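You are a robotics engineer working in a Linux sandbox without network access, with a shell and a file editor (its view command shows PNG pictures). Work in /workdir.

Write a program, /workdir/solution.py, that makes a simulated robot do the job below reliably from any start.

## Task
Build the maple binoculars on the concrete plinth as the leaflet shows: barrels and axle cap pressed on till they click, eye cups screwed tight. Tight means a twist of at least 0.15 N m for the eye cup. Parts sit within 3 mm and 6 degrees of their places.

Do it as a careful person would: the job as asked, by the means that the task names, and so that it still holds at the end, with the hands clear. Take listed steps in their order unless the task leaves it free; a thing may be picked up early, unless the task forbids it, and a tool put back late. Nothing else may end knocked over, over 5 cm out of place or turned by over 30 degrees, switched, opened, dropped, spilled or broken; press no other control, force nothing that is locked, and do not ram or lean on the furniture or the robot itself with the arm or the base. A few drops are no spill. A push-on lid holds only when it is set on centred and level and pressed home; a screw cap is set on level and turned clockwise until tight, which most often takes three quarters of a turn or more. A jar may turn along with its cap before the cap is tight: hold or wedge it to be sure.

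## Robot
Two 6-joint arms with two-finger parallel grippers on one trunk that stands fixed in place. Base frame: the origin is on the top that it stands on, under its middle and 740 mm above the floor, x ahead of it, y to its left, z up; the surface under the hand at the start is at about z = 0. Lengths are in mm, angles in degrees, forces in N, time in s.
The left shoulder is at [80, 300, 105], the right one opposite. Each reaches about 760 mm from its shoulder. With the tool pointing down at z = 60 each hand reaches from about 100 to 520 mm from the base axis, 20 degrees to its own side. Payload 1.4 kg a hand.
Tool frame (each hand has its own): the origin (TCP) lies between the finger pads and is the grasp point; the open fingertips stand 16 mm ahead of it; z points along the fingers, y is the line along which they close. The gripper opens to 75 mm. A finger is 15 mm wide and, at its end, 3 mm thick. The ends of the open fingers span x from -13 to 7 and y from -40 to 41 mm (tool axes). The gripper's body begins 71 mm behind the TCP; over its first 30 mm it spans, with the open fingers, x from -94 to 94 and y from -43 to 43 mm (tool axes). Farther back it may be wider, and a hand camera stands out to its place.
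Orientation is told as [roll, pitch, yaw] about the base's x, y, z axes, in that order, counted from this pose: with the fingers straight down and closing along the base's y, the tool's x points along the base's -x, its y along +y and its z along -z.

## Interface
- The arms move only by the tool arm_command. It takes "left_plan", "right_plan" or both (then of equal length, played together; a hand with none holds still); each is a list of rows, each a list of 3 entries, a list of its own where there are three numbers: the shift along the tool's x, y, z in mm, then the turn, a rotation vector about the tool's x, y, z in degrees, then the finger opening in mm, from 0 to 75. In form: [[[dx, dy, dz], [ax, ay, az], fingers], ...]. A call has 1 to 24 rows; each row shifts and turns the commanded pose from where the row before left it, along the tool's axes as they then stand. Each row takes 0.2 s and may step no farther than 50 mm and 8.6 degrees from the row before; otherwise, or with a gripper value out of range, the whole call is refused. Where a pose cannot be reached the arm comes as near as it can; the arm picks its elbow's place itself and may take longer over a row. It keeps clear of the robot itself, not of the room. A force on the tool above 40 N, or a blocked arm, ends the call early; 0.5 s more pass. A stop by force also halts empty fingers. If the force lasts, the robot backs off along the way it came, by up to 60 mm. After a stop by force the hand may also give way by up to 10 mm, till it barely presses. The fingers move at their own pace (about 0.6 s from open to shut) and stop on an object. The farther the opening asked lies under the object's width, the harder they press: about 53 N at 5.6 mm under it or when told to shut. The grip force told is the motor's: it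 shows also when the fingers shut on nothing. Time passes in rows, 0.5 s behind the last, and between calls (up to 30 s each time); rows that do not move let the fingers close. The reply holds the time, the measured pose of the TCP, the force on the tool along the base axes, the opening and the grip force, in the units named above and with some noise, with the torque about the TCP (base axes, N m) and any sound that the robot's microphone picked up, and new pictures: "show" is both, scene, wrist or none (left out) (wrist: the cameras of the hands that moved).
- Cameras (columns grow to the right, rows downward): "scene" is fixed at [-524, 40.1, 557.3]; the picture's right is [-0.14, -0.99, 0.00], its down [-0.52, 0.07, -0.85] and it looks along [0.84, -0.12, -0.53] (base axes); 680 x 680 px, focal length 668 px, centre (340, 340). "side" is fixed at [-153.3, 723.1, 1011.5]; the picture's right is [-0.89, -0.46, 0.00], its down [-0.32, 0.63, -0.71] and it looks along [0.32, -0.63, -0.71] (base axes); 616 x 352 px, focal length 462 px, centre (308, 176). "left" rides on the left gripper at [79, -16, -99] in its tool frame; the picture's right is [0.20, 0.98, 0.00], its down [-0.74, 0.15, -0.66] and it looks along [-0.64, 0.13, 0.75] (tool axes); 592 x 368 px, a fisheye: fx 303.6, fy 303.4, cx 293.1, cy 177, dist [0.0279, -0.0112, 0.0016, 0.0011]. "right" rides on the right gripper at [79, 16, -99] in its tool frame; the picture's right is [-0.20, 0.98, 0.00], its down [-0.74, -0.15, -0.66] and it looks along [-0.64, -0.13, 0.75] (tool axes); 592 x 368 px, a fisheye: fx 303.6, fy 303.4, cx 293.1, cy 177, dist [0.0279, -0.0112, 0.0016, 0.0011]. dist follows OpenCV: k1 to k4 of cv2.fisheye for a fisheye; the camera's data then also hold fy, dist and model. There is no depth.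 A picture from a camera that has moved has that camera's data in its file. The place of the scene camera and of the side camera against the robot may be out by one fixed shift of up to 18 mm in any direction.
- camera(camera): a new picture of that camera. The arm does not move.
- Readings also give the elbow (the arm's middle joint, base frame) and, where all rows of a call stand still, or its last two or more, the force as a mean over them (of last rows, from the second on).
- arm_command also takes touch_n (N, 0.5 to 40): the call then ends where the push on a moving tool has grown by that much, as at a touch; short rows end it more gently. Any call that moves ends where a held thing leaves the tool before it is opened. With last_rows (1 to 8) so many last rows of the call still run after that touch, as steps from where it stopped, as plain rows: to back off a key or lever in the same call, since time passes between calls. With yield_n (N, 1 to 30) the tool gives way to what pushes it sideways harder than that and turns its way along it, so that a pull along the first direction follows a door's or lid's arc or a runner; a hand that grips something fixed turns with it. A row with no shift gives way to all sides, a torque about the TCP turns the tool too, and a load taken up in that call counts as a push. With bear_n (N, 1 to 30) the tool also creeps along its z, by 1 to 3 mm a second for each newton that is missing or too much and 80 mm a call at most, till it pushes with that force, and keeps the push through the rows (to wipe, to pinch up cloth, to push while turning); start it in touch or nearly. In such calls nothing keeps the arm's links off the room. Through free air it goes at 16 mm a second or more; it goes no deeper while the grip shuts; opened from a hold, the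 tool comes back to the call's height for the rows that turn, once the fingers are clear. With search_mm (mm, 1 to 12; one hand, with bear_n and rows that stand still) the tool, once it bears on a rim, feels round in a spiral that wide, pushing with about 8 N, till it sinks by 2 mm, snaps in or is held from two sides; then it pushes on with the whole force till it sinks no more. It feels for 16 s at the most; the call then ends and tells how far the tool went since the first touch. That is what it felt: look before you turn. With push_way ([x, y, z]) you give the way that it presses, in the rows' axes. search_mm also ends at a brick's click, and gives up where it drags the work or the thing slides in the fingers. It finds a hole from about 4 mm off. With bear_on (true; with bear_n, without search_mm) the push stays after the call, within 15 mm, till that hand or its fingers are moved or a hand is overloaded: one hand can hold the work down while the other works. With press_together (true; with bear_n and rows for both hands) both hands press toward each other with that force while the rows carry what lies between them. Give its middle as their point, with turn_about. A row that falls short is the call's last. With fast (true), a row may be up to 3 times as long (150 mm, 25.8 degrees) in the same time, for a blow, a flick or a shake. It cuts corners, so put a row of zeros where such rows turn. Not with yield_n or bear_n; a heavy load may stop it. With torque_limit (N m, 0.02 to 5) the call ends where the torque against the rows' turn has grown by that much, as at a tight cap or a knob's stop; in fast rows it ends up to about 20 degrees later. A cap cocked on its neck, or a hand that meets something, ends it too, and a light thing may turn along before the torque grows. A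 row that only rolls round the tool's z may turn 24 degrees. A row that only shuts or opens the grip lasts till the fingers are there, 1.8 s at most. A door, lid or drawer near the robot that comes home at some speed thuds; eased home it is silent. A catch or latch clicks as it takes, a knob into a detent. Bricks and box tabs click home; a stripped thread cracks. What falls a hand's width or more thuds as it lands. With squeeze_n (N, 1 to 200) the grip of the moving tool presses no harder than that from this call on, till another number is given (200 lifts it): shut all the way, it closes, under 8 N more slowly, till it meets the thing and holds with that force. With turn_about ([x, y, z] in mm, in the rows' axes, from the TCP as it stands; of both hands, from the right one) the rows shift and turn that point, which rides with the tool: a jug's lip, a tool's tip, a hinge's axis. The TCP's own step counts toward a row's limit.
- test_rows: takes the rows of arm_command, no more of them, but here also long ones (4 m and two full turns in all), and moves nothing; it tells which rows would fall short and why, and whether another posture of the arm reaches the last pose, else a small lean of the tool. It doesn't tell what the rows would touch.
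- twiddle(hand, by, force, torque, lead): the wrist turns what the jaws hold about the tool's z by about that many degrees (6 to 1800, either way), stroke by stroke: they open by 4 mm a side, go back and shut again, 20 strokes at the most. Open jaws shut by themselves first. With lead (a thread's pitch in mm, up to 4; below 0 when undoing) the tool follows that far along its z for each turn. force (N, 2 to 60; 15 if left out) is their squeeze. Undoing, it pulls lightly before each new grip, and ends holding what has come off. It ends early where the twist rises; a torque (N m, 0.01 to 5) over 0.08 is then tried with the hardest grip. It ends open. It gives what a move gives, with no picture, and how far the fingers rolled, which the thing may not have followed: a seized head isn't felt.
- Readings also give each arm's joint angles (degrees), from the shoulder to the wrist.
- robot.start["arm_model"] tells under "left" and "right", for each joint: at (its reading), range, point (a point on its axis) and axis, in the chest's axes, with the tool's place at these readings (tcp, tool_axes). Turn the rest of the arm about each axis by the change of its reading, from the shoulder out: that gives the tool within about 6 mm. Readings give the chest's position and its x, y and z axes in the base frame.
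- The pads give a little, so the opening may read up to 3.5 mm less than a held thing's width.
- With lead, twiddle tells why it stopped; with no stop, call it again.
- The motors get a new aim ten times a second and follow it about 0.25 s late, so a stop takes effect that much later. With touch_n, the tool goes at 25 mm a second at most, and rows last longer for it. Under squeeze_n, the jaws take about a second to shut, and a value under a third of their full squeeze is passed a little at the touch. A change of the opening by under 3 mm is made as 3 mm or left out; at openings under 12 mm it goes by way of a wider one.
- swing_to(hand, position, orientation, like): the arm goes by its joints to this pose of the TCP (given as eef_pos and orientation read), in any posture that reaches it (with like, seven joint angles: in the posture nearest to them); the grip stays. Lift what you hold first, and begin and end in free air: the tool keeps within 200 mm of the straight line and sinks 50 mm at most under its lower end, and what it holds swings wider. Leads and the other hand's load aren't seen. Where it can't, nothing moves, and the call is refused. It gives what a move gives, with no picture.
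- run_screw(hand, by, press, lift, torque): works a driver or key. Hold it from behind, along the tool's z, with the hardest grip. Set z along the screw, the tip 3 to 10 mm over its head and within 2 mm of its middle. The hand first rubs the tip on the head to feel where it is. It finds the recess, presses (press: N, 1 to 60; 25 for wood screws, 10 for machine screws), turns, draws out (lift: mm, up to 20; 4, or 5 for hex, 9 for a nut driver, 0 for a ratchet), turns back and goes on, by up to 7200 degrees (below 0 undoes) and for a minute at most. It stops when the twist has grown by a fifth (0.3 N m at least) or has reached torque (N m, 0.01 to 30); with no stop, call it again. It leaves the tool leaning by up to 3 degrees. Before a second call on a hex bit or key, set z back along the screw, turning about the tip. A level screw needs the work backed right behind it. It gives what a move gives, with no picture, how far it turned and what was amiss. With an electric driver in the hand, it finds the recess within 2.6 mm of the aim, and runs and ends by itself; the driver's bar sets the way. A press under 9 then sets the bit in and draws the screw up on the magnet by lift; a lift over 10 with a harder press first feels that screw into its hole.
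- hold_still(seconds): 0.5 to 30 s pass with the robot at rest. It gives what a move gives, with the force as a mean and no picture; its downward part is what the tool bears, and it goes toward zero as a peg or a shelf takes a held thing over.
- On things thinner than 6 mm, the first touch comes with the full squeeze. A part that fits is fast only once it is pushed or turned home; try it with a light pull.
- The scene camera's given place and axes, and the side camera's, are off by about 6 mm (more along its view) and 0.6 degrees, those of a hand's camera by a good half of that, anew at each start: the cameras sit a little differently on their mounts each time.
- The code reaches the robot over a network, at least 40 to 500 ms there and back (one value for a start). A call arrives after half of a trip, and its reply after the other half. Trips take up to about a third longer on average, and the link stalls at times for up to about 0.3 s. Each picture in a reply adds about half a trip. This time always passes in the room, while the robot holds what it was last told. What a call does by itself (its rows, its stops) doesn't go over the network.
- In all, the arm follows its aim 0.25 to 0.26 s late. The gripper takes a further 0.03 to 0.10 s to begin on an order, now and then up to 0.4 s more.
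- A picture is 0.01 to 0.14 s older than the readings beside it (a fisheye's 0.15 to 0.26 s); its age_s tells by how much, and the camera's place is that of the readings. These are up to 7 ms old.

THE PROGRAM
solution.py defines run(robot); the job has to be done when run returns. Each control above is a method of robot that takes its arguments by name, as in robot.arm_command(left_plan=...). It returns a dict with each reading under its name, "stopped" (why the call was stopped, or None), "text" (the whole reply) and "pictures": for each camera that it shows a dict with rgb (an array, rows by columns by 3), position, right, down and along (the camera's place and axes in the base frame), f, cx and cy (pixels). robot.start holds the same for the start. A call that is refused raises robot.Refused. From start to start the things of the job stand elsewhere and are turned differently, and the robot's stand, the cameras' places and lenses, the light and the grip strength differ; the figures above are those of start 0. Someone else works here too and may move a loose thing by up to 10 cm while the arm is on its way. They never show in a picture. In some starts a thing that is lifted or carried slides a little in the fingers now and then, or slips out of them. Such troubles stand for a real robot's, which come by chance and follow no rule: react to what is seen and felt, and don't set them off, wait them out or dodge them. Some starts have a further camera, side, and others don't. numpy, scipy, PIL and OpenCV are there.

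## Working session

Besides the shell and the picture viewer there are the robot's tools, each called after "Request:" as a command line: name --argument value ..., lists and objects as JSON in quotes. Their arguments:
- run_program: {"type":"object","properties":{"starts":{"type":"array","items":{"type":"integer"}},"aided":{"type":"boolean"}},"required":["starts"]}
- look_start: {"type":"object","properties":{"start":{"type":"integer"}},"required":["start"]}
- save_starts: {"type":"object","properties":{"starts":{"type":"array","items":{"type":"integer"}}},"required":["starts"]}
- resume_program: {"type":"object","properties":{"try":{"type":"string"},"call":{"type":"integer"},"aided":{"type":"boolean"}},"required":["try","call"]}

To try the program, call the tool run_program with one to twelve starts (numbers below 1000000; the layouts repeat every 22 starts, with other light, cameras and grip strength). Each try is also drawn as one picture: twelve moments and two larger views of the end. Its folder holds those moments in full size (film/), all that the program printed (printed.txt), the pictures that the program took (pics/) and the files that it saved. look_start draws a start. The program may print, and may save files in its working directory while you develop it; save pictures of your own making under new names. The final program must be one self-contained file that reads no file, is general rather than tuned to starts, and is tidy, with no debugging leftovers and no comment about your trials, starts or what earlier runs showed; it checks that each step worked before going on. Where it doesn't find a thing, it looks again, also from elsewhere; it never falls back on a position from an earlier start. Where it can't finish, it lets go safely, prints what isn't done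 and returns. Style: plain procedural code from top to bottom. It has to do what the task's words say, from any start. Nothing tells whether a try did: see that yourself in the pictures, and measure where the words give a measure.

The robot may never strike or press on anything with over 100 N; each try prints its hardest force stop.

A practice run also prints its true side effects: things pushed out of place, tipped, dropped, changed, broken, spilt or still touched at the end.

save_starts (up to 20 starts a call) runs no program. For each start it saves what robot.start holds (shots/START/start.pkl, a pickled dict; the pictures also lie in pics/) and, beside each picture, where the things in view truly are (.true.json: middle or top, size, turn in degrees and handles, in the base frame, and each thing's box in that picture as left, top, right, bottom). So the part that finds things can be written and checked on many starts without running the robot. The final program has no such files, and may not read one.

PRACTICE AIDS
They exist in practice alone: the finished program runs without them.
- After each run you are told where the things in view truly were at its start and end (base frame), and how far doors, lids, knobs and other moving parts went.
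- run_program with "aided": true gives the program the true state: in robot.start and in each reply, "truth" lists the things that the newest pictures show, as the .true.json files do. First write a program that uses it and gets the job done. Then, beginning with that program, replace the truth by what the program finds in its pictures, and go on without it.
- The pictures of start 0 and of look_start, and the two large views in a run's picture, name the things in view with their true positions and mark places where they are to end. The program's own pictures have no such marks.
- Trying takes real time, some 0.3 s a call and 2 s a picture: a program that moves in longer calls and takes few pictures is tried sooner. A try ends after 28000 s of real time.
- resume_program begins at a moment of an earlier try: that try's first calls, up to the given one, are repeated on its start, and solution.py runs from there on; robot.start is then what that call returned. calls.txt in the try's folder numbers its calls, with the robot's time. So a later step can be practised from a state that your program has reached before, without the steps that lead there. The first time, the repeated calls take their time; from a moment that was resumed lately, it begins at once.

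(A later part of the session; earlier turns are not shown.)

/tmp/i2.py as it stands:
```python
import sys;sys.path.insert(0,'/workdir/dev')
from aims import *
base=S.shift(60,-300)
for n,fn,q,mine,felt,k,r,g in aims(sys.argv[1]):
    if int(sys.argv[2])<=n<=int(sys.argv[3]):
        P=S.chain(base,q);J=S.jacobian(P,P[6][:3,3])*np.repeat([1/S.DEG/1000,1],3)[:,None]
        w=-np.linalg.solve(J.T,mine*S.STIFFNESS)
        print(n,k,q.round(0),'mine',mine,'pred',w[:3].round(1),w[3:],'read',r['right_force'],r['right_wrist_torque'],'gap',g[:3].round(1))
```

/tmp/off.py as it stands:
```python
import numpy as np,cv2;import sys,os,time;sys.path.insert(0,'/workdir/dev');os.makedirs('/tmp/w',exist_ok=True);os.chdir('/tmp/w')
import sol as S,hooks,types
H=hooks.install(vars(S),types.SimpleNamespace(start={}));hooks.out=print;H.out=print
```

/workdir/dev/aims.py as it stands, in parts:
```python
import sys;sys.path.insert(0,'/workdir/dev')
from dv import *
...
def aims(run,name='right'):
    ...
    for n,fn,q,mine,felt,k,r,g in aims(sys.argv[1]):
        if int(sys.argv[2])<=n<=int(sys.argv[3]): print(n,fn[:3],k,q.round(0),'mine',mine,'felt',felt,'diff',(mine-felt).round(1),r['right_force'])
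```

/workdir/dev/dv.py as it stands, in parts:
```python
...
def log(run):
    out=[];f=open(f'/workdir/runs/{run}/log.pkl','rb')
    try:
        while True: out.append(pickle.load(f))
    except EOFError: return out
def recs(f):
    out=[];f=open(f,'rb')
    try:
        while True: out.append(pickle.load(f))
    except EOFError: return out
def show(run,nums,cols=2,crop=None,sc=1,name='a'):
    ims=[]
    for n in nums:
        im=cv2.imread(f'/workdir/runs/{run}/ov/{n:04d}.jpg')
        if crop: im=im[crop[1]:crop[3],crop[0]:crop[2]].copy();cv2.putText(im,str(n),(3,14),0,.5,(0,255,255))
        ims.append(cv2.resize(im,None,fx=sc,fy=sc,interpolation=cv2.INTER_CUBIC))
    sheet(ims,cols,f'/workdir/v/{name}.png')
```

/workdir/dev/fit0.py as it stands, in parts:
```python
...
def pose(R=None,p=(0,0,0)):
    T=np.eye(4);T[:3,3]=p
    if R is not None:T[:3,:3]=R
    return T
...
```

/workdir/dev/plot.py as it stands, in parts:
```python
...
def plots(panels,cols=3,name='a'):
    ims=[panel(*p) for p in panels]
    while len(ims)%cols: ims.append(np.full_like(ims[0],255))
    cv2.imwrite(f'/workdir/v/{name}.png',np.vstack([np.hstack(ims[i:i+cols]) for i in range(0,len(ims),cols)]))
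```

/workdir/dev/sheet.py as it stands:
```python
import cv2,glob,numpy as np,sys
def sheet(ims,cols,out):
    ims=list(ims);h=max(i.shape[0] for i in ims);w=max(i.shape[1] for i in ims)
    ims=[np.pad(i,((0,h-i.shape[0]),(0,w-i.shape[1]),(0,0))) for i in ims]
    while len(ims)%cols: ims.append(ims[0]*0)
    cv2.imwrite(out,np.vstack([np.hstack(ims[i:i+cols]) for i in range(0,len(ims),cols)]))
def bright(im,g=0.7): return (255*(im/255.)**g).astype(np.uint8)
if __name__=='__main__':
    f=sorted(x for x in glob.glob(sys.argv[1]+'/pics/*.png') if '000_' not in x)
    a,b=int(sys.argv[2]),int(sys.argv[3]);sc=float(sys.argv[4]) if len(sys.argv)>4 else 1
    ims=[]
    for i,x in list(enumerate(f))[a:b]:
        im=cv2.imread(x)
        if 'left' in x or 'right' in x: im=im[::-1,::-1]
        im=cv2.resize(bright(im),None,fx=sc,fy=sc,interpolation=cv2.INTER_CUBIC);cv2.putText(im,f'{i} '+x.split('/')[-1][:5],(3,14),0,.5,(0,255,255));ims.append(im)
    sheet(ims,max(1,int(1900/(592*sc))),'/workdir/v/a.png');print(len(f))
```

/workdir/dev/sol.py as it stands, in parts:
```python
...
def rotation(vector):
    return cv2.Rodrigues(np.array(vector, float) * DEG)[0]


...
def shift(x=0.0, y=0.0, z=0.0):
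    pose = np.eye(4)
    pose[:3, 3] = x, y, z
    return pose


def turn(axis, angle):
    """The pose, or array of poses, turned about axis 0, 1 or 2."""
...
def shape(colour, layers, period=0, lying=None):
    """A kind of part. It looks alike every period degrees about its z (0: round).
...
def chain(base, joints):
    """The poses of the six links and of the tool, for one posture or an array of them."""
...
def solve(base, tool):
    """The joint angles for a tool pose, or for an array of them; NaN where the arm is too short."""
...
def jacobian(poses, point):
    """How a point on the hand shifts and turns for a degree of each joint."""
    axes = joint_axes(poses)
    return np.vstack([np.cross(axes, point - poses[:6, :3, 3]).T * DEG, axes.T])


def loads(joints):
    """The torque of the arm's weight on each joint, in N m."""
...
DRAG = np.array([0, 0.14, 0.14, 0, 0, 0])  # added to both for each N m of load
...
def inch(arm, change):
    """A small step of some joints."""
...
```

```bash
cd /workdir; grep -n -E "^\[(29[5-9]|30[0-9]|31[0-9]|32[0-9]|33[0-5])\]" runs/028_start21/log.txt | cut -c1-250; python3 /tmp/i2.py 028_start21 305 320;  grep -E "^\[(18[3-9]|19[0-9]|20[0-9])\]" runs/028_start21/log.txt | cut -c1-250
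```

```text
210:[295]    dip -> al/ac [ 0.81 -1.77] over-top -0.2 over-seat 7.1 tilt [0.24 0.2 ] yaw 0.0 F [-4.8, -1.2, -1.6] w 14.7 
211:[296]    dip -> al/ac [ 0.65 -1.14] over-top 0.1 over-seat 7.4 tilt [0.35 0.21] yaw 0.0 F [1.4, -0.7, 3.0] w 14.7 
213:[302]    press_home -> al/ac [-2.88 -0.21] over-top -8.7 over-seat -1.4 tilt [2.34 0.18] yaw 0.0 F [-0.1, -0.1, 2.2] w 14.7 True
214:[302]   engage -> al/ac [-2.88 -0.21] over-top -8.7 over-seat -1.4 tilt [2.34 0.18] yaw 0.0 F [-0.1, -0.1, 2.2] w 14.7
215:[305]   look r 18  pli0:97 bar10:86 bar17:80
216:[305] carry_out -> PLACED barrel [-0.75 -1.25  0.21  0.  ] slant 0.1
217:[305] carry_out === 6 bridge cpu 19 real 601
218:[305]  pick right bridge1 at [308. -28.] slant 0 w 42 cost 4.4 tilt 17 q [49. 24. 98. 59. 16. 92.] -> [ 367. -213.  100.] slant 0 q [17.  7. 98. 68. 14. 61.]
219:[307]   look r 18  pli0:90 hoo2:87 bar10:78 bar17:96
220:[309]   look r 18  pli0:82 bri1:93 hou9:92
221:[316]   settle 6 steps [-3.07 -4.5  -4.93 -0.49  0.38  0.01] -> [-1.86 -2.27 -2.17 -0.09  0.18  0.24] 3.1
222:[316] PRINT Trying again: the hand does not get round the bridge.
223:[317] carry_out === 6 bridge cpu 20 real 615
224:[317]  pick right bridge1 at [308. -28.] slant 0 w 42 cost 4.5 tilt 17 q [ 47.  24.  98.  58. -18. -91.] -> [ 367. -213.  100.] slant 0 q [17.  7. 98. 68. 14. 61.]
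225:[320]   look r 18  
226:[322]   look r 18  bri1:96 eye8:100
227:[326]   settle 3 steps [-2.36  0.04 -2.39 -0.52  0.37 -0.17] -> [ 0.74 -0.5  -0.22 -0.3   0.17  0.04] 0.8
228:[328]   look r 18  bri1:96 eye8:100
229:[329]  pick -> width 40.2 in hand off plan [ 2.09 -0.79 -0.14 -0.33  0.33  0.28]
230:[329]  put_on bridge
231:[332]   look r 18 HELD 92% step [ 0.12 -0.01 -0.19  0.04  0.05 -0.03] pli0:100 bri1:93 bar17:87
232:[334]   look r 18 HELD 90% step [ 0.07 -0.04 -0.11  0.07  0.05 -0.05] pli0:100 bri1:91
306 23 [51. 22. 80. 76. 16. 92.] mine [ 0.23 -0.79  0.68 -0.23 -0.03  0.23] pred [6.7 7.6 4.3] [-1.94  1.69 -0.23] read [1.4, 2.4, 1.1] [-0.01, 0.03, 0.04] gap [-2.4 -0.3  1.9]
308 12 [49. 24. 95. 58. 16. 91.] mine [ 0.09 -0.72  0.66 -0.35 -0.14 -0.37] pred [5.4 6.9 1.7] [-1.73  1.4  -0.33] read [0.1, 1.1, -0.8] [-0.01, 0.01, -0.07] gap [-1.8 -0.5  1.6]
310 6 [49. 24. 96. 56. 16. 91.] mine [-0.17 -0.26  0.43 -0.06 -0.16 -0.46] pred [2.1 4.2 1.2] [-1.    0.59 -0.23] read [1.0, 0.6, 0.8] [0.0, 0.03, 0.01] gap [-0.9 -2.1 -0.3]
311 4 [49. 24. 97. 56. 16. 91.] mine [-0.11 -0.03 -0.2   0.31 -0.19 -0.36] pred [-1.3 -0.8 -1. ] [ 0.24 -0.35 -0.02] read [-0.9, -0.3, 0.4] [0.0, 0.0, -0.02] gap [-0.2 -0.4  1. ]
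312 3 [49. 24. 97. 56. 16. 91.] mine [-0.03  0.05 -0.42  0.41 -0.08 -0.32] pred [-2.2 -2.6 -1.7] [ 0.7  -0.64  0.06] read [-2.6, -3.1, -0.2] [0.03, -0.02, 0.01] gap [0.1 0.2 1.4]
313 3 [49. 24. 97. 56. 16. 91.] mine [-0.13  0.05 -0.31 -0.   -0.08 -0.38] pred [-2.1 -1.6 -1. ] [ 0.42 -0.51 -0.  ] read [-4.4, -5.3, -0.1] [-0.01, -0.01, -0.03] gap [1.4 0.6 1. ]
314 3 [49. 24. 97. 56. 17. 91.] mine [-0.13  0.05 -0.41  0.22 -0.28 -0.51] pred [-2.6 -2.2 -1.5] [ 0.58 -0.69  0.01] read [-3.5, -5.2, -2.2] [0.01, -0.03, 0.01] gap [0.6 0.7 1.4]
315 3 [50. 24. 97. 56. 17. 91.] mine [-0.23  0.05 -0.43  0.28 -0.18 -0.36] pred [-2.9 -2.1 -1.6] [ 0.59 -0.74  0.04] read [-4.1, -4.3, -1.4] [0.01, 0.01, -0.01] gap [ 1.3 -0.   1.5]
316 3 [49. 24. 97. 56. 17. 91.] mine [-0.13  0.05 -0.33  0.28 -0.19 -0.36] pred [-2.1 -1.8 -1.3] [ 0.49 -0.58  0.02] read [-3.3, -4.3, -0.8] [0.05, -0.01, 0.01] gap [ 0.4 -0.   1. ]
317 12 [51. 22. 78. 77. 16. 93.] mine [ 0.11 -0.91  1.01 -0.39 -0.12 -0.25] pred [ 8.2 11.1  6.7] [-2.8   2.18 -0.45] read [-0.5, -1.3, 0.2] [0.01, -0.06, -0.06] gap [-2.7 -1.5  1.1]
318 24 [ 47.  22.  79.  76.  -3. -13.] mine [-0.62 -1.88  1.37 -0.82 -1.29 -2.06] pred [13.  18.4  9.4] [-4.36  3.09 -0.2 ] read [2.0, 5.2, 1.2] [-0.11, 0.01, -0.1] gap [-0.4 -2.6  4.7]
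319 21 [ 44.  22.  80.  75. -18. -94.] mine [-0.06 -0.73 -0.04  0.41 -0.1  -0.41] pred [ 2.5  2.8 -0.4] [-0.64  0.57  0.02] read [-0.3, 0.5, -0.4] [0.02, -0.01, -0.01] gap [-1.  -1.   4.7]
[184]   look r 18  pli0:86 hoo2:71 hoo4:70 len14:97
[184] carry_out -> PLACED lens [-0.63  0.6   0.54  0.  ] slant 0.3
[184] carry_out === 3 lens cpu 15 real 380
[184]  pick right lens12 at [ 661. -334.] slant 0 w 41 cost 7.3 tilt 35 q [-4. 57. 49. 40. -2. -3.] -> [ 404. -249.   51.] slant 0 q [ 15.  -1. 120.  33.  21.  34.]
[187]   look r 18  
[189]   look r 18  len12:97
[196]   settle 6 steps [-2.87 -0.2   0.31 -0.01  0.26 -0.12] -> [ 2.99 -0.14  6.42  0.04 -0.45 -0.06] 7.6
[196] PRINT Trying again: the hand does not get round the lens.
[197] carry_out === 3 lens cpu 15 real 399
[197]  pick right lens12 at [ 661. -334.] slant 0 w 41 cost 10.1 tilt 35 q [-0. 62. 39. 49. 16. 25.] -> [ 404. -249.   51.] slant 0 q [ 13.  -3. 123.  29.  15.  23.]
[199]   look r 18  
[201]   look r 18  len12:99
[206]   settle 4 steps [ 0.84 -0.89  9.11 -0.09 -1.05 -0.09] -> [ 0.55  0.12 -0.06 -0.13 -0.43  0.08] 0.5
[208]   look r 18  len12:92
[209]  pick -> width 39.3 in hand off plan [ 3.27 -0.97  1.96  0.03  0.2  -0.08]
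[209]  put_on lens
```

```bash
cd /workdir; cat > /tmp/i3.py <<'E'
import sys;sys.path.insert(0,'/workdir/dev')
from aims import *
from scipy.optimize import least_squares
base=S.shift(60,-300)
for run in ('028_start21','028_start1','028_start9'):
    D=aims(run);D=[d for d in D if np.isfinite(d[3]).all() and d[2][2]>70]
    Js=[];
    for n,fn,q,mine,felt,k,r,g in D:
        P=S.chain(base,q);Js.append(S.jacobian(P,P[6][:3,3])*np.repeat([1/S.DEG/1000,1],3)[:,None])
    Js=np.array(Js);M=np.array([d[3] for d in D]);W=np.array([d[6]['right_force']+d[6]['right_wrist_torque'] for d in D])
    def pred(p):
        kp=np.r_[p[:3],p[3],p[3],p[3]];tau=(M-p[6:12])*kp
        A=Js@Js.transpose(0,2,1)+np.diag(np.repeat(p[4:6]**2,3))
        return -np.linalg.solve(A,(Js@tau[...,None]))[...,0]
    f=least_squares(lambda p:((pred(p)-W)/np.repeat([1,.05],3)).ravel(),np.r_[1.4,1.4,1.4,.175,.05,1,np.zeros(6)],loss='soft_l1')
    print(run,f.x,np.sqrt(((pred(f.x)-W)**2).mean(0)),W.std(0))
    if run=='028_start21':
        for d,p,w in zip(D,pred(f.x),W):
            if 280<d[0]<330: print(d[0],d[5],d[3],p[:3].round(1),w[:3],(w-p)[:3].round(1))
E
python3 /tmp/i3.py
```

```text
028_start21 [    1.33     2.74     4.36    -2.16     0.54 16137.76     0.01    -0.26     0.1      0.24     0.12     2.66] [1.75 1.23 1.27 0.04 0.07 0.04] [2.03 1.67 3.67 0.04 0.07 0.04]
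281 3 [-0.46 -0.14 -0.59  0.15 -0.08 -0.42] [-1.3 -0.2 -1.4] [ 0.5  0.1 -0.3] [1.8 0.3 1.1]
282 4 [-0.26 -0.25 -0.39  0.15 -0.08 -0.62] [-0.8 -0.4 -1.1] [ 0.7  0.5 -1. ] [1.5 0.9 0.1]
284 4 [-0.19 -0.2  -0.47  0.17 -0.15 -0.65] [-1.  -0.4 -1.2] [-1.3  0.6 -1.3] [-0.3  1.  -0.1]
285 3 [-0.31 -0.34  0.04  0.17 -0.14 -0.36] [ 0.1 -0.1 -0.3] [1.5 0.6 1.4] [1.4 0.7 1.7]
287 3 [-0.28 -0.32 -0.12  0.18 -0.12 -0.17] [-0.2 -0.1 -0.6] [-1.4 -0.1 -2.2] [-1.2  0.  -1.6]
288 3 [-0.28 -0.32 -0.22  0.18 -0.12 -0.38] [-0.4 -0.2 -0.9] [ 0.   1.6 -1.4] [ 0.4  1.8 -0.5]
290 3 [-0.25 -0.16 -0.8   0.11 -0.22 -0.52] [-1.6 -0.4 -1.9] [-2.3  0.9 -2.8] [-0.7  1.3 -0.9]
291 3 [-0.45 -0.21 -0.29  0.1  -0.22 -0.49] [-0.6  0.  -0.8] [1.  0.1 1.5] [1.6 0.1 2.3]
293 3 [-0.36 -0.24 -0.4   0.11 -0.16 -0.47] [-0.8 -0.2 -1.1] [ 0.4  1.5 -0.6] [1.2 1.7 0.5]
295 6 [-0.09  0.47 -0.35  0.13 -0.16 -0.47] [-1.  -0.5  0.4] [-4.8 -1.2 -1.6] [-3.8 -0.7 -2. ]
296 6 [-0.38  0.49 -0.26 -0.08 -0.16 -0.47] [-0.6 -0.1  0.6] [ 1.4 -0.7  3. ] [ 2.  -0.6  2.4]
297 4 [-0.36  3.43  1.39  2.2  -0.25 -0.42] [-1.5 -0.2 10.1] [-1.2 -0.7 11.3] [ 0.3 -0.5  1.2]
298 4 [-0.35  4.66  2.92  3.59 -0.21 -0.38] [-0.6 -0.1 16.1] [-2.5 -1.  16.5] [-1.9 -0.9  0.4]
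299 4 [-0.23  5.46  4.15  5.27 -0.06 -0.25] [-0.3 -0.3 20.4] [-0.5  0.4 20.5] [-0.2  0.7  0.1]
300 4 [-0.22  5.96  4.88  6.45 -0.01 -0.22] [ 0.1 -0.3 23.1] [ 0.   0.6 22. ] [-0.1  0.9 -1.1]
301 4 [-0.21  6.76  6.01  6.34 -0.26 -0.19] [ 2.8  0.4 27.1] [ 3.1  0.9 29.4] [0.3 0.5 2.3]
302 4 [-0.44  0.41  0.09 -0.12 -0.25 -0.59] [0.2 0.1 1.3] [-0.1 -0.1  2.2] [-0.3 -0.2  0.9]
303 1 [-0.26 -0.28 -0.37  0.13 -0.15 -0.45] [-0.8 -0.3 -1.1] [2.  0.5 2.2] [2.8 0.8 3.3]
304 7 [-0.21  0.09 -0.7   0.73 -0.11 -0.54] [-2.3 -0.6 -1.3] [-2.9 -0.7 -2.7] [-0.6 -0.1 -1.4]
306 23 [ 0.23 -0.79  0.68 -0.23 -0.03  0.23] [1.  1.1 0.1] [1.4 2.4 1.1] [0.4 1.3 1. ]
308 12 [ 0.09 -0.72  0.66 -0.35 -0.14 -0.37] [0.9 1.2 0. ] [ 0.1  1.1 -0.8] [-0.8 -0.1 -0.8]
310 6 [-0.17 -0.26  0.43 -0.06 -0.16 -0.46] [0.  0.7 0.6] [1.  0.6 0.8] [ 1.  -0.1  0.2]
311 4 [-0.11 -0.03 -0.2   0.31 -0.19 -0.36] [-1.3 -0.9  0.1] [-0.9 -0.3  0.4] [0.4 0.6 0.3]
312 3 [-0.03  0.05 -0.42  0.41 -0.08 -0.32] [-1.6 -1.5 -0.1] [-2.6 -3.1 -0.2] [-1.  -1.6 -0.1]
313 3 [-0.13  0.05 -0.31 -0.   -0.08 -0.38] [-1.2 -0.9  0. ] [-4.4 -5.3 -0.1] [-3.2 -4.4 -0.1]
314 3 [-0.13  0.05 -0.41  0.22 -0.28 -0.51] [-1.7 -1.2 -0.1] [-3.5 -5.2 -2.2] [-1.8 -4.  -2.1]
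315 3 [-0.23  0.05 -0.43  0.28 -0.18 -0.36] [-1.8 -1.3 -0.1] [-4.1 -4.3 -1.4] [-2.3 -3.  -1.3]
316 3 [-0.13  0.05 -0.33  0.28 -0.19 -0.36] [-1.5 -1.1  0. ] [-3.3 -4.3 -0.8] [-1.8 -3.2 -0.8]
317 12 [ 0.11 -0.91  1.01 -0.39 -0.12 -0.25] [1.4 1.9 0.5] [-0.5 -1.3  0.2] [-1.9 -3.2 -0.3]
318 24 [-0.62 -1.88  1.37 -0.82 -1.29 -2.06] [ 2.8  4.2 -1.1] [2.  5.2 1.2] [-0.8  1.   2.3]
319 21 [-0.06 -0.73 -0.04  0.41 -0.1  -0.41] [ 0.1  0.5 -1.3] [-0.3  0.5 -0.4] [-0.4  0.   0.9]
321 12 [ 0.01 -0.36  0.09 -0.14  0.01 -0.26] [ 0.7  0.8 -0.4] [1.5 0.6 0. ] [ 0.8 -0.2  0.4]
323 6 [-0.   -0.27 -0.24  0.25 -0.07 -0.11] [-0.3 -0.1 -0.7] [-3.1 -2.1 -1.7] [-2.8 -2.  -1. ]
324 3 [ 0.06 -0.24 -0.41 -0.05 -0.15 -0.35] [-0.4 -0.1 -1. ] [-0.9 -0.9 -1. ] [-0.5 -0.8 -0. ]
325 3 [-0.04 -0.53 -0.04 -0.01 -0.15 -0.38] [ 0.2  0.6 -1. ] [-1.7 -1.  -1.7] [-1.9 -1.6 -0.7]
326 3 [-0.34 -0.53  0.05 -0.16 -0.15 -0.64] [ 0.3  1.2 -0.8] [-1.9 -0.4 -0.8] [-2.2 -1.6  0. ]
327 1 [-0.2  -0.53  0.06 -0.16 -0.15 -0.56] [ 0.4  1.1 -0.8] [-2.6 -0.8 -0.4] [-3.  -1.9  0.4]
329 13 [ 0.13 -0.9   0.52  0.01 -0.18  0.04] [ 1.3  1.6 -0.5] [2.2 1.1 0.8] [ 0.9 -0.5  1.3]
028_start1 [ 0.47  1.24  1.22  0.34  0.18  3.06  0.16 -0.01 -0.17 -0.21  0.2   0.33] [1.52 1.28 1.79 0.04 0.05 0.03] [1.83 1.39 2.59 0.04 0.06 0.03]
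028_start9 [ 0.68  1.31  1.64  0.11  0.14  3.28 -0.09 -0.09  0.08  1.13  0.31 -0.31] [1.35 1.25 1.21 0.05 0.04 0.04] [1.71 1.63 3.14 0.05 0.04 0.04]
```

```bash
cd /workdir; python3 -c "
import sys;sys.path.insert(0,'dev')
from dv import *
show('028_start21',[307,309,322,328],2,None,0.9)
"; cat dev/replay.py
```

```text
exec(open('/tmp/off.py').read())
from dv import *
import types
def restore(f):
    """State just before the look stored in f; gives the view (not absorbed) and the rgb."""
    d=pickle.load(open(f,'rb'));arm=S.job.arms[d['arm']];arm.strain=d['strain'];arm.width=d['width']
    for n,e in d['errors'].items(): S.job.arms[n].error=e.copy();S.job.arms[n].mount=d['mounts'][n]
    S.job.doubt=d['doubt'].astype(float)
    S.job.parts[:]=[types.SimpleNamespace(**{**p,'form':S.SHAPES[p['name']],'holder':p['holder'] and S.job.arms[p['holder']]}) for p in d['parts']]
    rgb=cv2.imdecode(d['png'],1);v=S.new_view(dict(d['pic'],rgb=rgb),d['arm']);arm.read=v.read;S.place_camera(v)
    return v,rgb
def load_any(run):
    H.load(sorted(glob.glob(f'/workdir/runs/{run}*/st/*'))[-1].split('/runs/')[1]);S.job.table_colour={}
def pics(run): return sorted(glob.glob(f'/workdir/runs/{run}*/ov/*.pkl'))
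```

View /workdir/v/a.png

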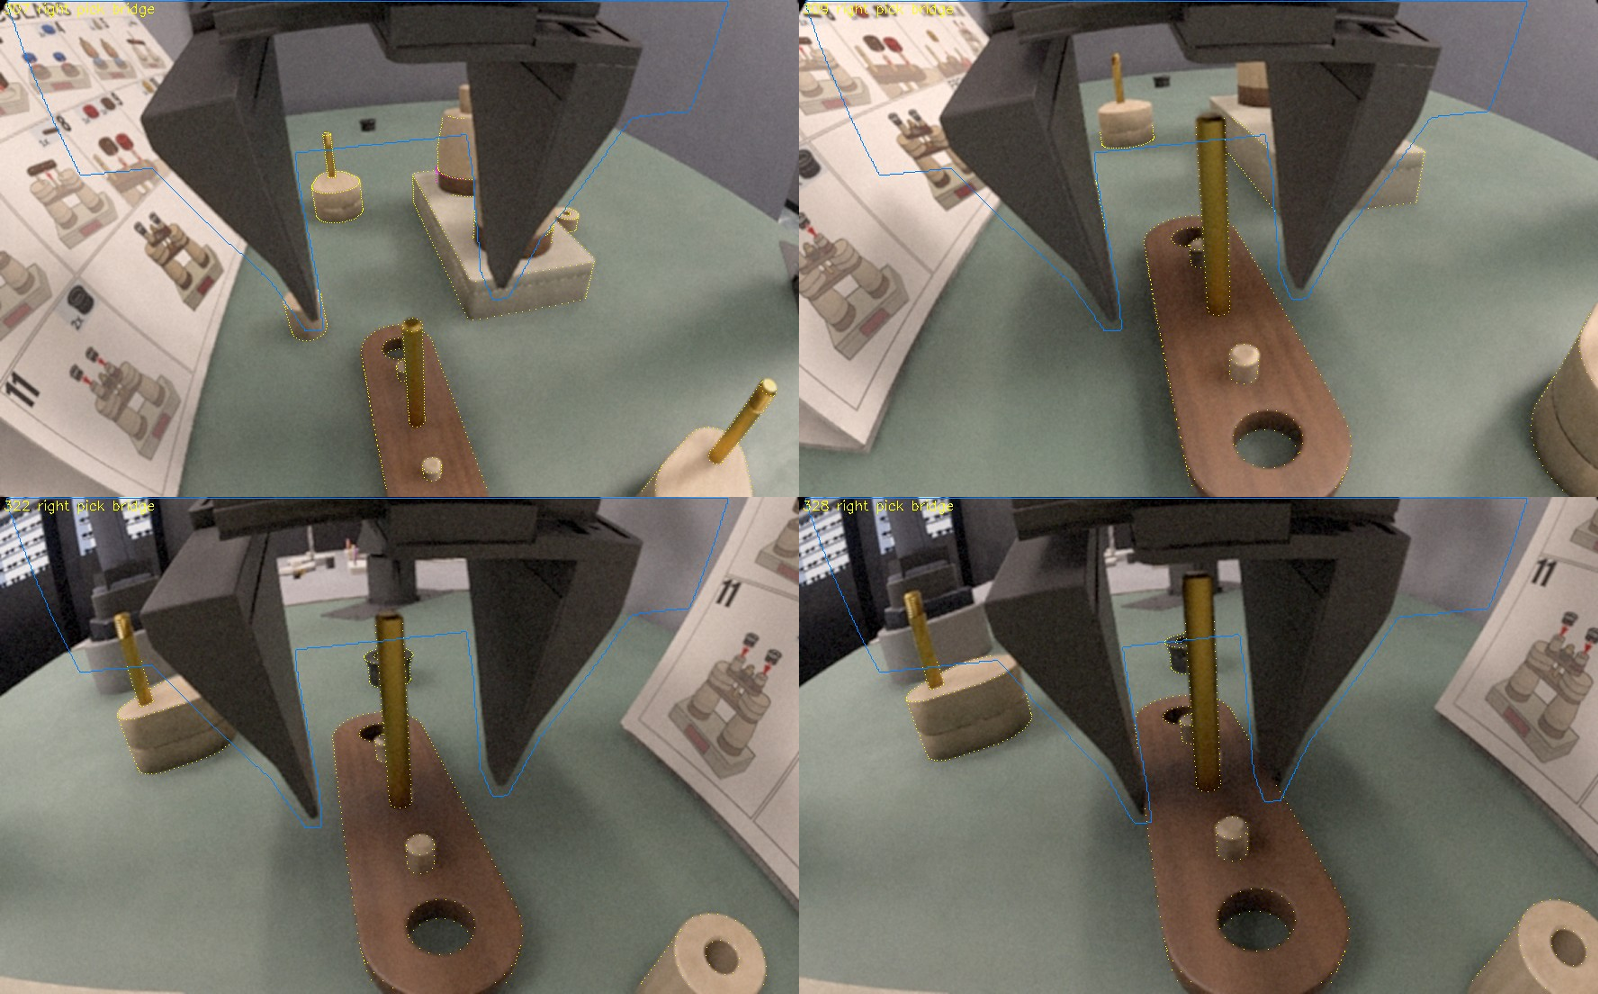

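```bash
cd /workdir; cat dev/plot.py; cat > /tmp/i4.py <<'E'
import sys;sys.path.insert(0,'/workdir/dev')
from dv import *
import sol as S
rows=[]
runs=sorted(glob.glob('/workdir/runs/02[78]*/inch.pkl'))
for ri,f in enumerate(runs):
    L={r[0]:r for r in log(f.split('/')[-2])}
    for n,tag,q,kk,ch,dq,lag in recs(f):
        if np.abs(ch).max()>0.8: continue
        kw=L[n][2];plan=kw.get('right_plan') or kw.get('left_plan')
        ld=np.abs(S.loads(q));dt=L[n][3]['clock']
        for j in range(6):
            if ch[j]:
                w=np.sign(ch[j]);k=kk[int(w>0),j]
                rows.append((ri,n,j,w,abs(ch[j]),w*dq[j],k+S.DRAG[j]*ld[j]+abs(ch[j])/.45+w*lag.mean(0)[j],ld[j],q[2],len(plan),(ch!=0).sum(),k))
R=np.array(rows);np.save('/tmp/R.npy',R)
print([f.split('/')[-2] for f in runs])
for j in range(6):
  for ri in range(len(runs)):
    s=''
    for w in(-1,1):
        m=(R[:,2]==j)&(R[:,0]==ri)&(R[:,3]==w)&(R[:,8]>60)&(R[:,9]==3)
        if m.sum()>7:
            r=R[m];A=np.c_[r[:,6],np.ones(len(r)),r[:,7]-r[:,7].mean()];c=np.linalg.lstsq(A,r[:,5],rcond=None)[0]
            s+='  w%+d n%3d err rms %.2f bias %+.2f | yield %.2f thr %.2f ld %.1f res %.2f kick %.2f'%(w,m.sum(),np.sqrt(((r[:,5]-r[:,4])**2).mean()),(r[:,5]-r[:,4]).mean(),c[0],-c[1]/c[0],r[:,7].mean(),(A@c-r[:,5]).std(),r[:,11].mean())
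    if s: print('J%d'%(j+1),ri,s)
print('split pulses',(R[:,9]>3).mean())
E
python3 /tmp/i4.py
```

```text
import numpy as np,cv2
COL=dict(r=(0,0,255),b=(255,0,0),g=(0,150,0),k=(0,0,0),m=(200,0,200),c=(200,200,0))
def panel(pts,title='',W=400,Hh=300):
    im=np.full((Hh,W,3),255,np.uint8)
    if not pts: return im
    x,y=np.array([p[:2] for p in pts],float).T
    def ticks(v):
        lo,hi=np.nanmin(v),np.nanmax(v);d=(hi-lo) or 1;st=10**np.floor(np.log10(d/3));st*=1 if d/st<9 else 2 if d/st<18 else 5
        return lo-.05*d,hi+.05*d,np.arange(np.ceil(lo/st)*st,hi+1e-9,st)
    x0,x1,xt=ticks(x);y0,y1,yt=ticks(y)
    X=lambda v:int(35+(v-x0)/(x1-x0)*(W-40));Y=lambda v:int(Hh-20-(v-y0)/(y1-y0)*(Hh-35))
    for t in xt: cv2.line(im,(X(t),15),(X(t),Hh-20),(225,)*3);cv2.putText(im,'%g'%round(t,3),(X(t)-8,Hh-6),0,.35,(0,0,0))
    for t in yt: cv2.line(im,(35,Y(t)),(W,Y(t)),(225,)*3);cv2.putText(im,'%g'%round(t,3),(2,Y(t)+3),0,.35,(0,0,0))
    for p in pts:
        if np.isfinite(p[0]) and np.isfinite(p[1]): cv2.circle(im,(X(p[0]),Y(p[1])),2,COL[p[2] if len(p)>2 else 'k'],-1)
    cv2.putText(im,title,(40,11),0,.42,(0,0,0));return im
def plots(panels,cols=3,name='a'):
    ims=[panel(*p) for p in panels]
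    while len(ims)%cols: ims.append(np.full_like(ims[0],255))
    cv2.imwrite(f'/workdir/v/{name}.png',np.vstack([np.hstack(ims[i:i+cols]) for i in range(0,len(ims),cols)]))
['028_start1', '028_start14', '028_start18', '028_start21', '028_start8', '028_start9']
J1 0   w+1 n  9 err rms 0.25 bias +0.02 | yield 0.63 thr 1.16 ld 0.0 res 0.25 kick 0.74
J1 3   w-1 n 12 err rms 0.40 bias +0.03 | yield 0.21 thr 0.52 ld 0.0 res 0.36 kick 1.18  w+1 n 13 err rms 0.20 bias -0.02 | yield 0.43 thr 0.96 ld 0.0 res 0.18 kick 1.09
J1 5   w-1 n  9 err rms 0.20 bias -0.09 | yield 0.10 thr -0.39 ld 0.0 res 0.11 kick 1.06
J2 0   w-1 n 34 err rms 0.20 bias +0.00 | yield 0.50 thr 2.20 ld 6.3 res 0.17 kick 1.11  w+1 n 37 err rms 0.34 bias +0.03 | yield 0.45 thr 1.71 ld 6.0 res 0.30 kick 1.14
J2 1   w+1 n 10 err rms 0.24 bias -0.01 | yield 0.64 thr 1.62 ld 4.6 res 0.19 kick 0.92
J2 3   w-1 n 20 err rms 0.25 bias +0.02 | yield 0.37 thr 2.33 ld 6.2 res 0.19 kick 1.31  w+1 n 26 err rms 0.22 bias -0.01 | yield 0.22 thr 0.60 ld 5.7 res 0.21 kick 0.75
J2 5   w-1 n 40 err rms 0.22 bias -0.01 | yield 0.08 thr 0.26 ld 5.8 res 0.29 kick 1.13  w+1 n 34 err rms 0.26 bias +0.03 | yield 0.27 thr 1.26 ld 6.1 res 0.25 kick 1.07
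J3 0   w-1 n 12 err rms 0.32 bias +0.05 | yield 0.31 thr 1.95 ld 5.0 res 0.26 kick 1.13  w+1 n 19 err rms 0.21 bias -0.01 | yield 0.30 thr 0.79 ld 4.8 res 0.17 kick 0.89
J3 3   w-1 n 12 err rms 0.40 bias +0.06 | yield 0.03 thr -7.52 ld 5.0 res 0.35 kick 1.33  w+1 n 18 err rms 0.36 bias -0.09 | yield 0.15 thr 0.48 ld 4.9 res 0.23 kick 1.23
J3 5   w-1 n 27 err rms 0.34 bias -0.04 | yield 0.06 thr -0.97 ld 5.1 res 0.40 kick 1.29  w+1 n 30 err rms 0.30 bias +0.03 | yield 0.19 thr 0.92 ld 4.9 res 0.36 kick 1.01
J4 0   w-1 n 19 err rms 0.20 bias +0.01 | yield 0.54 thr 2.03 ld 0.4 res 0.19 kick 1.94  w+1 n 12 err rms 0.14 bias -0.04 | yield 0.39 thr 2.03 ld 0.3 res 0.08 kick 2.00
J4 1   w-1 n 12 err rms 0.17 bias -0.00 | yield 0.35 thr 1.64 ld 0.4 res 0.14 kick 1.73
J4 3   w-1 n 22 err rms 0.19 bias -0.02 | yield 0.45 thr 1.70 ld 0.4 res 0.14 kick 1.70  w+1 n 10 err rms 0.16 bias +0.10 | yield 0.31 thr 1.03 ld 0.3 res 0.11 kick 1.51
J4 5   w-1 n 13 err rms 0.20 bias +0.03 | yield 0.63 thr 1.85 ld 0.3 res 0.14 kick 1.59  w+1 n 10 err rms 0.12 bias -0.00 | yield 0.53 thr 1.61 ld 0.3 res 0.09 kick 1.66
J5 0   w-1 n 18 err rms 0.11 bias +0.02 | yield 0.32 thr 0.97 ld 0.1 res 0.11 kick 1.49  w+1 n 20 err rms 0.11 bias +0.01 | yield 0.21 thr 1.32 ld 0.1 res 0.12 kick 1.57
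J5 3   w-1 n  8 err rms 0.17 bias +0.00 | yield 0.57 thr 1.94 ld 0.1 res 0.13 kick 1.68  w+1 n 17 err rms 0.13 bias +0.01 | yield 0.44 thr 1.46 ld 0.1 res 0.12 kick 1.65
J5 5   w-1 n 11 err rms 0.09 bias -0.00 | yield 0.35 thr 1.57 ld 0.1 res 0.10 kick 1.72  w+1 n 15 err rms 0.12 bias +0.00 | yield 0.25 thr 1.34 ld 0.1 res 0.10 kick 1.59
J6 0   w-1 n 17 err rms 0.16 bias +0.02 | yield 0.40 thr 0.68 ld 0.0 res 0.16 kick 1.12  w+1 n 35 err rms 0.14 bias +0.00 | yield 0.51 thr 1.47 ld 0.0 res 0.14 kick 1.15
J6 1   w-1 n 11 err rms 0.14 bias -0.02 | yield 0.31 thr 1.30 ld 0.0 res 0.11 kick 1.37
J6 3   w-1 n 13 err rms 0.18 bias -0.01 | yield 0.43 thr 1.64 ld 0.0 res 0.13 kick 1.31  w+1 n 36 err rms 0.16 bias -0.01 | yield 0.35 thr 0.91 ld 0.0 res 0.14 kick 1.38
J6 5   w-1 n 29 err rms 0.14 bias -0.01 | yield 0.25 thr 0.82 ld 0.0 res 0.15 kick 1.25  w+1 n 34 err rms 0.11 bias +0.01 | yield 0.40 thr 0.93 ld 0.0 res 0.12 kick 0.98
split pulses 0.0
```

```bash
cd /workdir; ls runs/*/inch.pkl; cat > /tmp/i5.py <<'E'
import sys;sys.path.insert(0,'/workdir/dev')
from aims import *
from plot import *
rows=[]
runs=sorted(glob.glob('/workdir/runs/02[5678]*/inch.pkl'))
for ri,f in enumerate(runs):
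    run=f.split('/')[-2];L={r[0]:r for r in log(run)}
    I={r[0]:r for r in recs(f)}
    base=S.shift(60,-300);pose=None;last=np.zeros(6);pq=None;pa=None;pt=0
    for n,fn,kw,r in log(run):
        if fn=='swing_to' and kw['hand']=='right':
            a=kw['orientation'];pose=S.shift(*kw['position'])@S.turn(2,a[2])@S.turn(1,a[1])@S.turn(0,a[0])@S.inv(S.DOWN);continue
        if not(fn=='arm_command' and 'right_plan' in kw): continue
        A=[]
        for d,v,o in kw['right_plan']:
            st=S.shift(*d);st[:3,:3]=S.rotation(v);pose=pose@st;A.append(S.solve(base,pose))
        q=np.delete(r['right_joint angles'],2)-[0,0,0,0,90,0]
        if n in I and np.abs(I[n][4]).max()<=.8 and pq is not None and q[2]>60 and len(A)==3:
            ch=I[n][4];ld=S.loads(q)
            for j in range(6):
                w=np.sign(ch[j]) or 1
                rows.append((ri,n,j,np.sign(ch[j]),abs(ch[j]),w*I[n][5][j],w*(A[0][j]-pq[j]),abs(ld[j]),w*last[j],w*(pa[j]-pq[j]),*[w*(A[0][k]-pa[k]) for k in range(6)],r['clock']-pt,w*(q[j]-pq[j])))
        if pq is not None: last=np.where(np.abs(q-pq)>0.15,np.sign(q-pq),last)
        pq=q;pa=A[-1];pt=r['clock']
R=np.array(rows);np.save('/tmp/R.npy',R)
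for j in range(6):
    r=R[(R[:,2]==j)&(R[:,3]!=0)];groups=sorted({(a,b) for a,b in r[:,[0,3]]});G=np.array([[(a,b)==g for g in groups] for a,b in r[:,[0,3]]],float)
    feats={'pulse':r[:,6],'load':r[:,7],'last':r[:,8],'strain0':r[:,9],**{'p%d'%(k+1):r[:,10+k] for k in range(6) if k!=j}}
    def fit(names):
        A=np.c_[G,np.array([feats[k] for k in names]).T];c=np.linalg.lstsq(A,r[:,5],rcond=None)[0];e=r[:,5]-A@c
        return 'res %.3f mad %.3f '%(np.sqrt((e**2).sum()/(len(r)-A.shape[1])),1.48*np.median(abs(e)))+' '.join('%s %.3f'%(k,x) for k,x in zip(names,c[-len(names):]))
    print('J',j+1,len(r),'raw err %.3f'%np.sqrt(((r[:,5]-r[:,4])**2).mean()));print('   ',fit(['pulse','load']));print('   ',fit(['pulse','load','last']));print('   ',fit(list(feats)))
    for lo,hi in((0,.1),(.1,.2),(.2,.4),(.4,.8)):
        m=(r[:,4]>lo)&(r[:,4]<=hi)
        if m.sum()>3: print('      want %.1f-%.1f n %d bias %.2f sd %.2f'%(lo,hi,m.sum(),(r[m,5]-r[m,4]).mean(),(r[m,5]-r[m,4]).std()))
    r0=R[(R[:,2]==j)&(R[:,3]==0)];print('      unasked sd %.3f, >0.15: %.2f'%(r0[:,5].std(),(abs(r0[:,5])>.15).mean()))
plots([([(r[6]-S.DRAG[j]*r[7],r[5],'rb'[int(r[8]>0)]) for r in R[(R[:,2]==j)&(R[:,3]!=0)]],'J%d'%(j+1),500,400) for j in range(6)])
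E
python3 /tmp/i5.py
```

```text
runs/016_start9/inch.pkl
runs/021_start3/inch.pkl
runs/021_start9/inch.pkl
runs/022_start3/inch.pkl
runs/023_start3/inch.pkl
runs/023_start5/inch.pkl
runs/023_start9/inch.pkl
runs/025_start1/inch.pkl
runs/025_start3/inch.pkl
runs/025_start5/inch.pkl
runs/025_start9/inch.pkl
runs/026_start1/inch.pkl
runs/028_start1/inch.pkl
runs/028_start14/inch.pkl
runs/028_start18/inch.pkl
runs/028_start21/inch.pkl
runs/028_start8/inch.pkl
runs/028_start9/inch.pklTraceback (most recent call last):
  File "/tmp/i5.py", line 16, in <module>
    st=S.shift(*d);st[:3,:3]=S.rotation(v);pose=pose@st;A.append(S.solve(base,pose))
                                                ~~~~^~~
ValueError: matmul: Input operand 0 does not have enough dimensions (has 0, gufunc core with signature (n?,k),(k,m?)->(n?,m?) requires 1)
```

View /workdir/v/a.png

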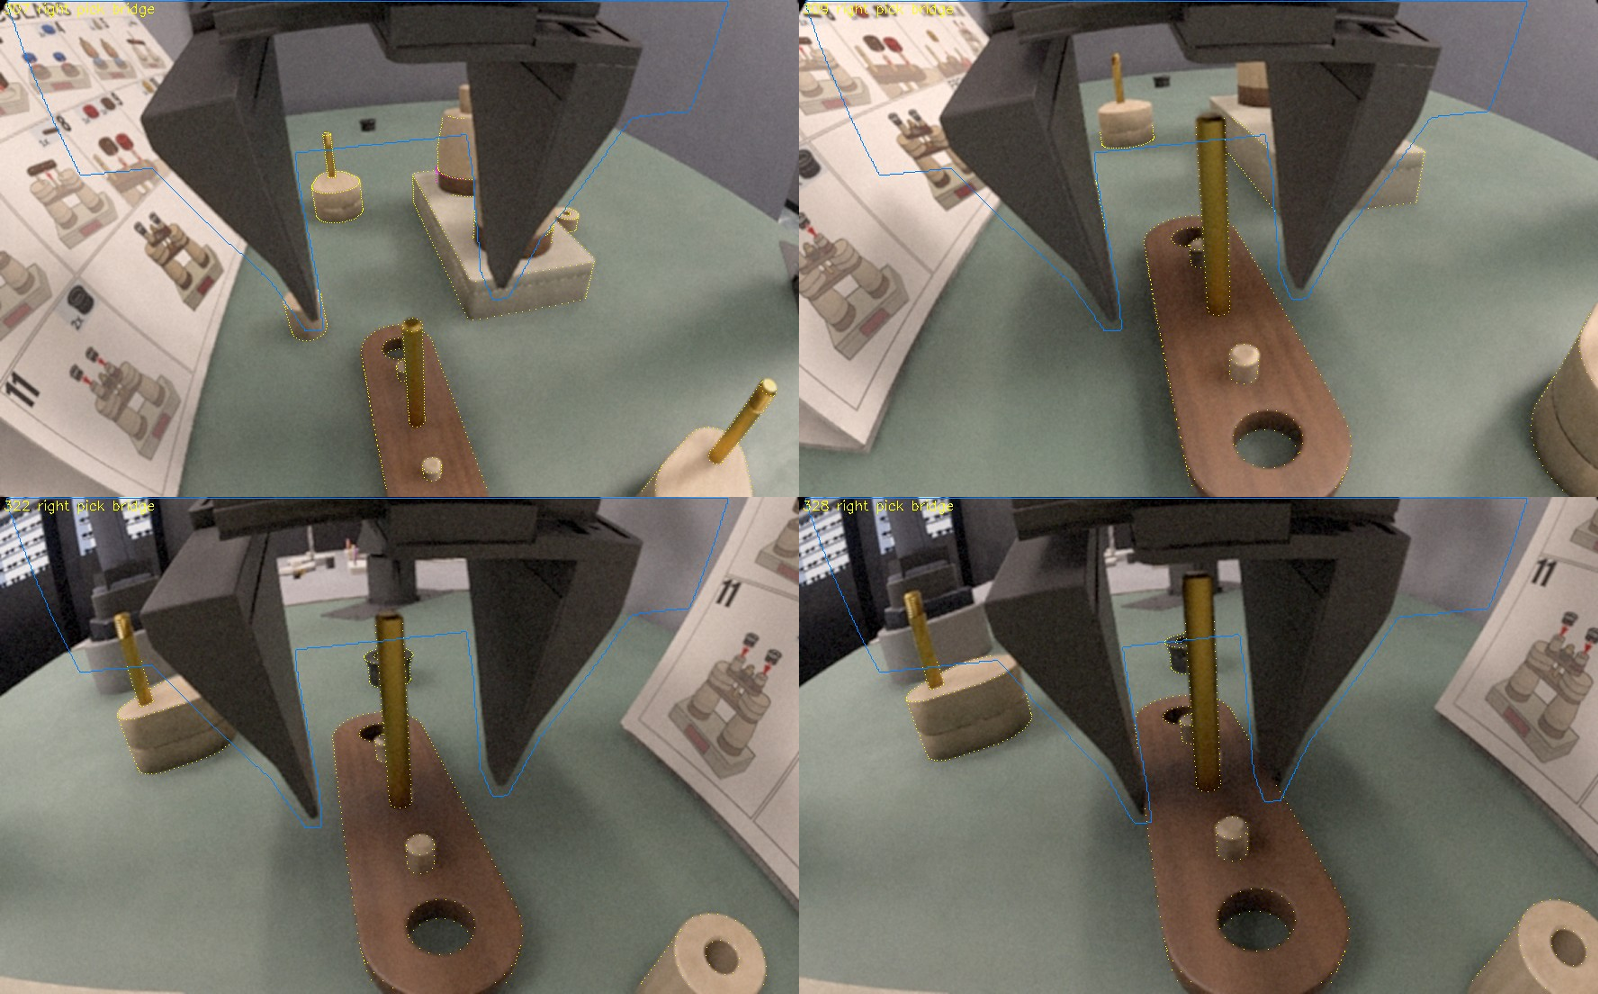

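```bash
cd /workdir; sed -i "s/02\[5678\]/02[58]/" /tmp/i5.py; python3 /tmp/i5.py
```

```text
J 1 85 raw err 0.254
    res 0.232 mad 0.195 pulse 0.442 load 0.000
    res 0.229 mad 0.196 pulse 0.425 load 0.000 last -0.044
    res 0.209 mad 0.190 pulse 0.700 load -0.000 last -0.050 strain0 -0.578 p2 -0.002 p3 -0.009 p4 0.000 p5 0.045 p6 -0.070
      want 0.1-0.2 n 20 bias 0.01 sd 0.21
      want 0.2-0.4 n 51 bias -0.03 sd 0.24
      want 0.4-0.8 n 13 bias -0.02 sd 0.33
      unasked sd 0.064, >0.15: 0.08
J 2 723 raw err 0.247
    res 0.245 mad 0.205 pulse 0.472 load -0.139
    res 0.244 mad 0.195 pulse 0.468 load -0.139 last -0.023
    res 0.244 mad 0.191 pulse 0.441 load -0.136 last -0.017 strain0 0.111 p1 0.009 p3 0.009 p4 0.016 p5 0.003 p6 -0.008
      want 0.0-0.1 n 162 bias -0.01 sd 0.11
      want 0.1-0.2 n 212 bias -0.05 sd 0.15
      want 0.2-0.4 n 214 bias -0.02 sd 0.25
      want 0.4-0.8 n 135 bias 0.13 sd 0.40
      unasked sd 0.012, >0.15: 0.00
J 3 562 raw err 0.221
    res 0.219 mad 0.191 pulse 0.298 load 0.154
    res 0.217 mad 0.186 pulse 0.299 load 0.129 last -0.029
    res 0.213 mad 0.196 pulse 0.315 load 0.098 last -0.028 strain0 -0.020 p1 0.149 p2 0.010 p4 -0.016 p5 0.046 p6 -0.001
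      want 0.0-0.1 n 93 bias -0.00 sd 0.13
      want 0.1-0.2 n 252 bias -0.01 sd 0.19
      want 0.2-0.4 n 173 bias -0.01 sd 0.25
      want 0.4-0.8 n 44 bias -0.03 sd 0.36
      unasked sd 0.019, >0.15: 0.00
J 4 206 raw err 0.166
    res 0.157 mad 0.145 pulse 0.372 load -0.204
    res 0.157 mad 0.147 pulse 0.372 load -0.202 last -0.002
    res 0.150 mad 0.118 pulse 0.434 load -0.111 last -0.007 strain0 -0.268 p1 -0.018 p2 0.001 p3 0.005 p5 0.002 p6 -0.008
      want 0.0-0.1 n 35 bias 0.01 sd 0.11
      want 0.1-0.2 n 76 bias -0.01 sd 0.15
      want 0.2-0.4 n 75 bias -0.02 sd 0.16
      want 0.4-0.8 n 20 bias -0.01 sd 0.27
      unasked sd 0.010, >0.15: 0.00
J 5 116 raw err 0.119
    res 0.115 mad 0.101 pulse 0.408 load 0.173
    res 0.116 mad 0.101 pulse 0.408 load 0.173 last 0.000
    res 0.116 mad 0.103 pulse 0.418 load 0.148 last -0.005 strain0 -0.201 p1 0.014 p2 0.001 p3 0.005 p4 0.004 p6 0.004
      want 0.0-0.1 n 18 bias 0.02 sd 0.07
      want 0.1-0.2 n 49 bias -0.00 sd 0.11
      want 0.2-0.4 n 37 bias -0.01 sd 0.13
      want 0.4-0.8 n 12 bias 0.06 sd 0.16
      unasked sd 0.010, >0.15: 0.00
J 6 740 raw err 0.135
    res 0.135 mad 0.130 pulse 0.427 load -6.093
    res 0.134 mad 0.129 pulse 0.428 load -5.447 last -0.021
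    res 0.130 mad 0.123 pulse 0.439 load -4.591 last -0.019 strain0 -0.160 p1 -0.015 p2 -0.001 p3 -0.007 p4 0.001 p5 0.014
      want 0.0-0.1 n 137 bias -0.01 sd 0.10
      want 0.1-0.2 n 230 bias -0.02 sd 0.11
      want 0.2-0.4 n 215 bias -0.02 sd 0.14
      want 0.4-0.8 n 158 bias 0.05 sd 0.17
      unasked sd 0.014, >0.15: 0.00
```

```bash
cd /workdir; cat > /tmp/i6.py <<'E'
import sys;sys.path.insert(0,'/workdir/dev')
from aims import *
from plot import *
P=[]
for run in ['028_start1','028_start21','028_start9','025_start3']:
    base=S.shift(60,-300);pose=None;pq=None;rows=[]
    for n,fn,kw,r in log(run):
        if fn=='swing_to' and kw['hand']=='right':
            a=kw['orientation'];pose=S.shift(*kw['position'])@S.turn(2,a[2])@S.turn(1,a[1])@S.turn(0,a[0])@S.inv(S.DOWN);continue
        if not(fn=='arm_command' and 'right_plan' in kw): continue
        A=[]
        for d,v,o in kw['right_plan']:
            st=S.shift(*d);st[:3,:3]=S.rotation(v);pose=pose@st;A.append(S.solve(base,pose))
        q=np.delete(r['right_joint angles'],2)-[0,0,0,0,90,0]
        if len(A)>=7 and np.abs(A[-2]-A[-4]).max()<.01:
            w=np.sign(A[-2]-A[-1]);rows.append((n,w,A[-2]-q,S.loads(q),q,A[-4]-A[-5],A[-4]-A[-7]))
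    for j in (1,2,3):
        P.append(([(ld[j],l[j],('rb' if q[2]>60 else 'mc')[int(w[j]>0)]) for n,w,l,ld,q,v,v3 in rows if abs(v3[j])>.5 and np.sign(v3[j])==w[j] and abs(l[j])<4],run+' J%d lag vs load'%(j+1),480,270))
plots(P)
E
python3 /tmp/i6.py
```

```text
(no output)
```

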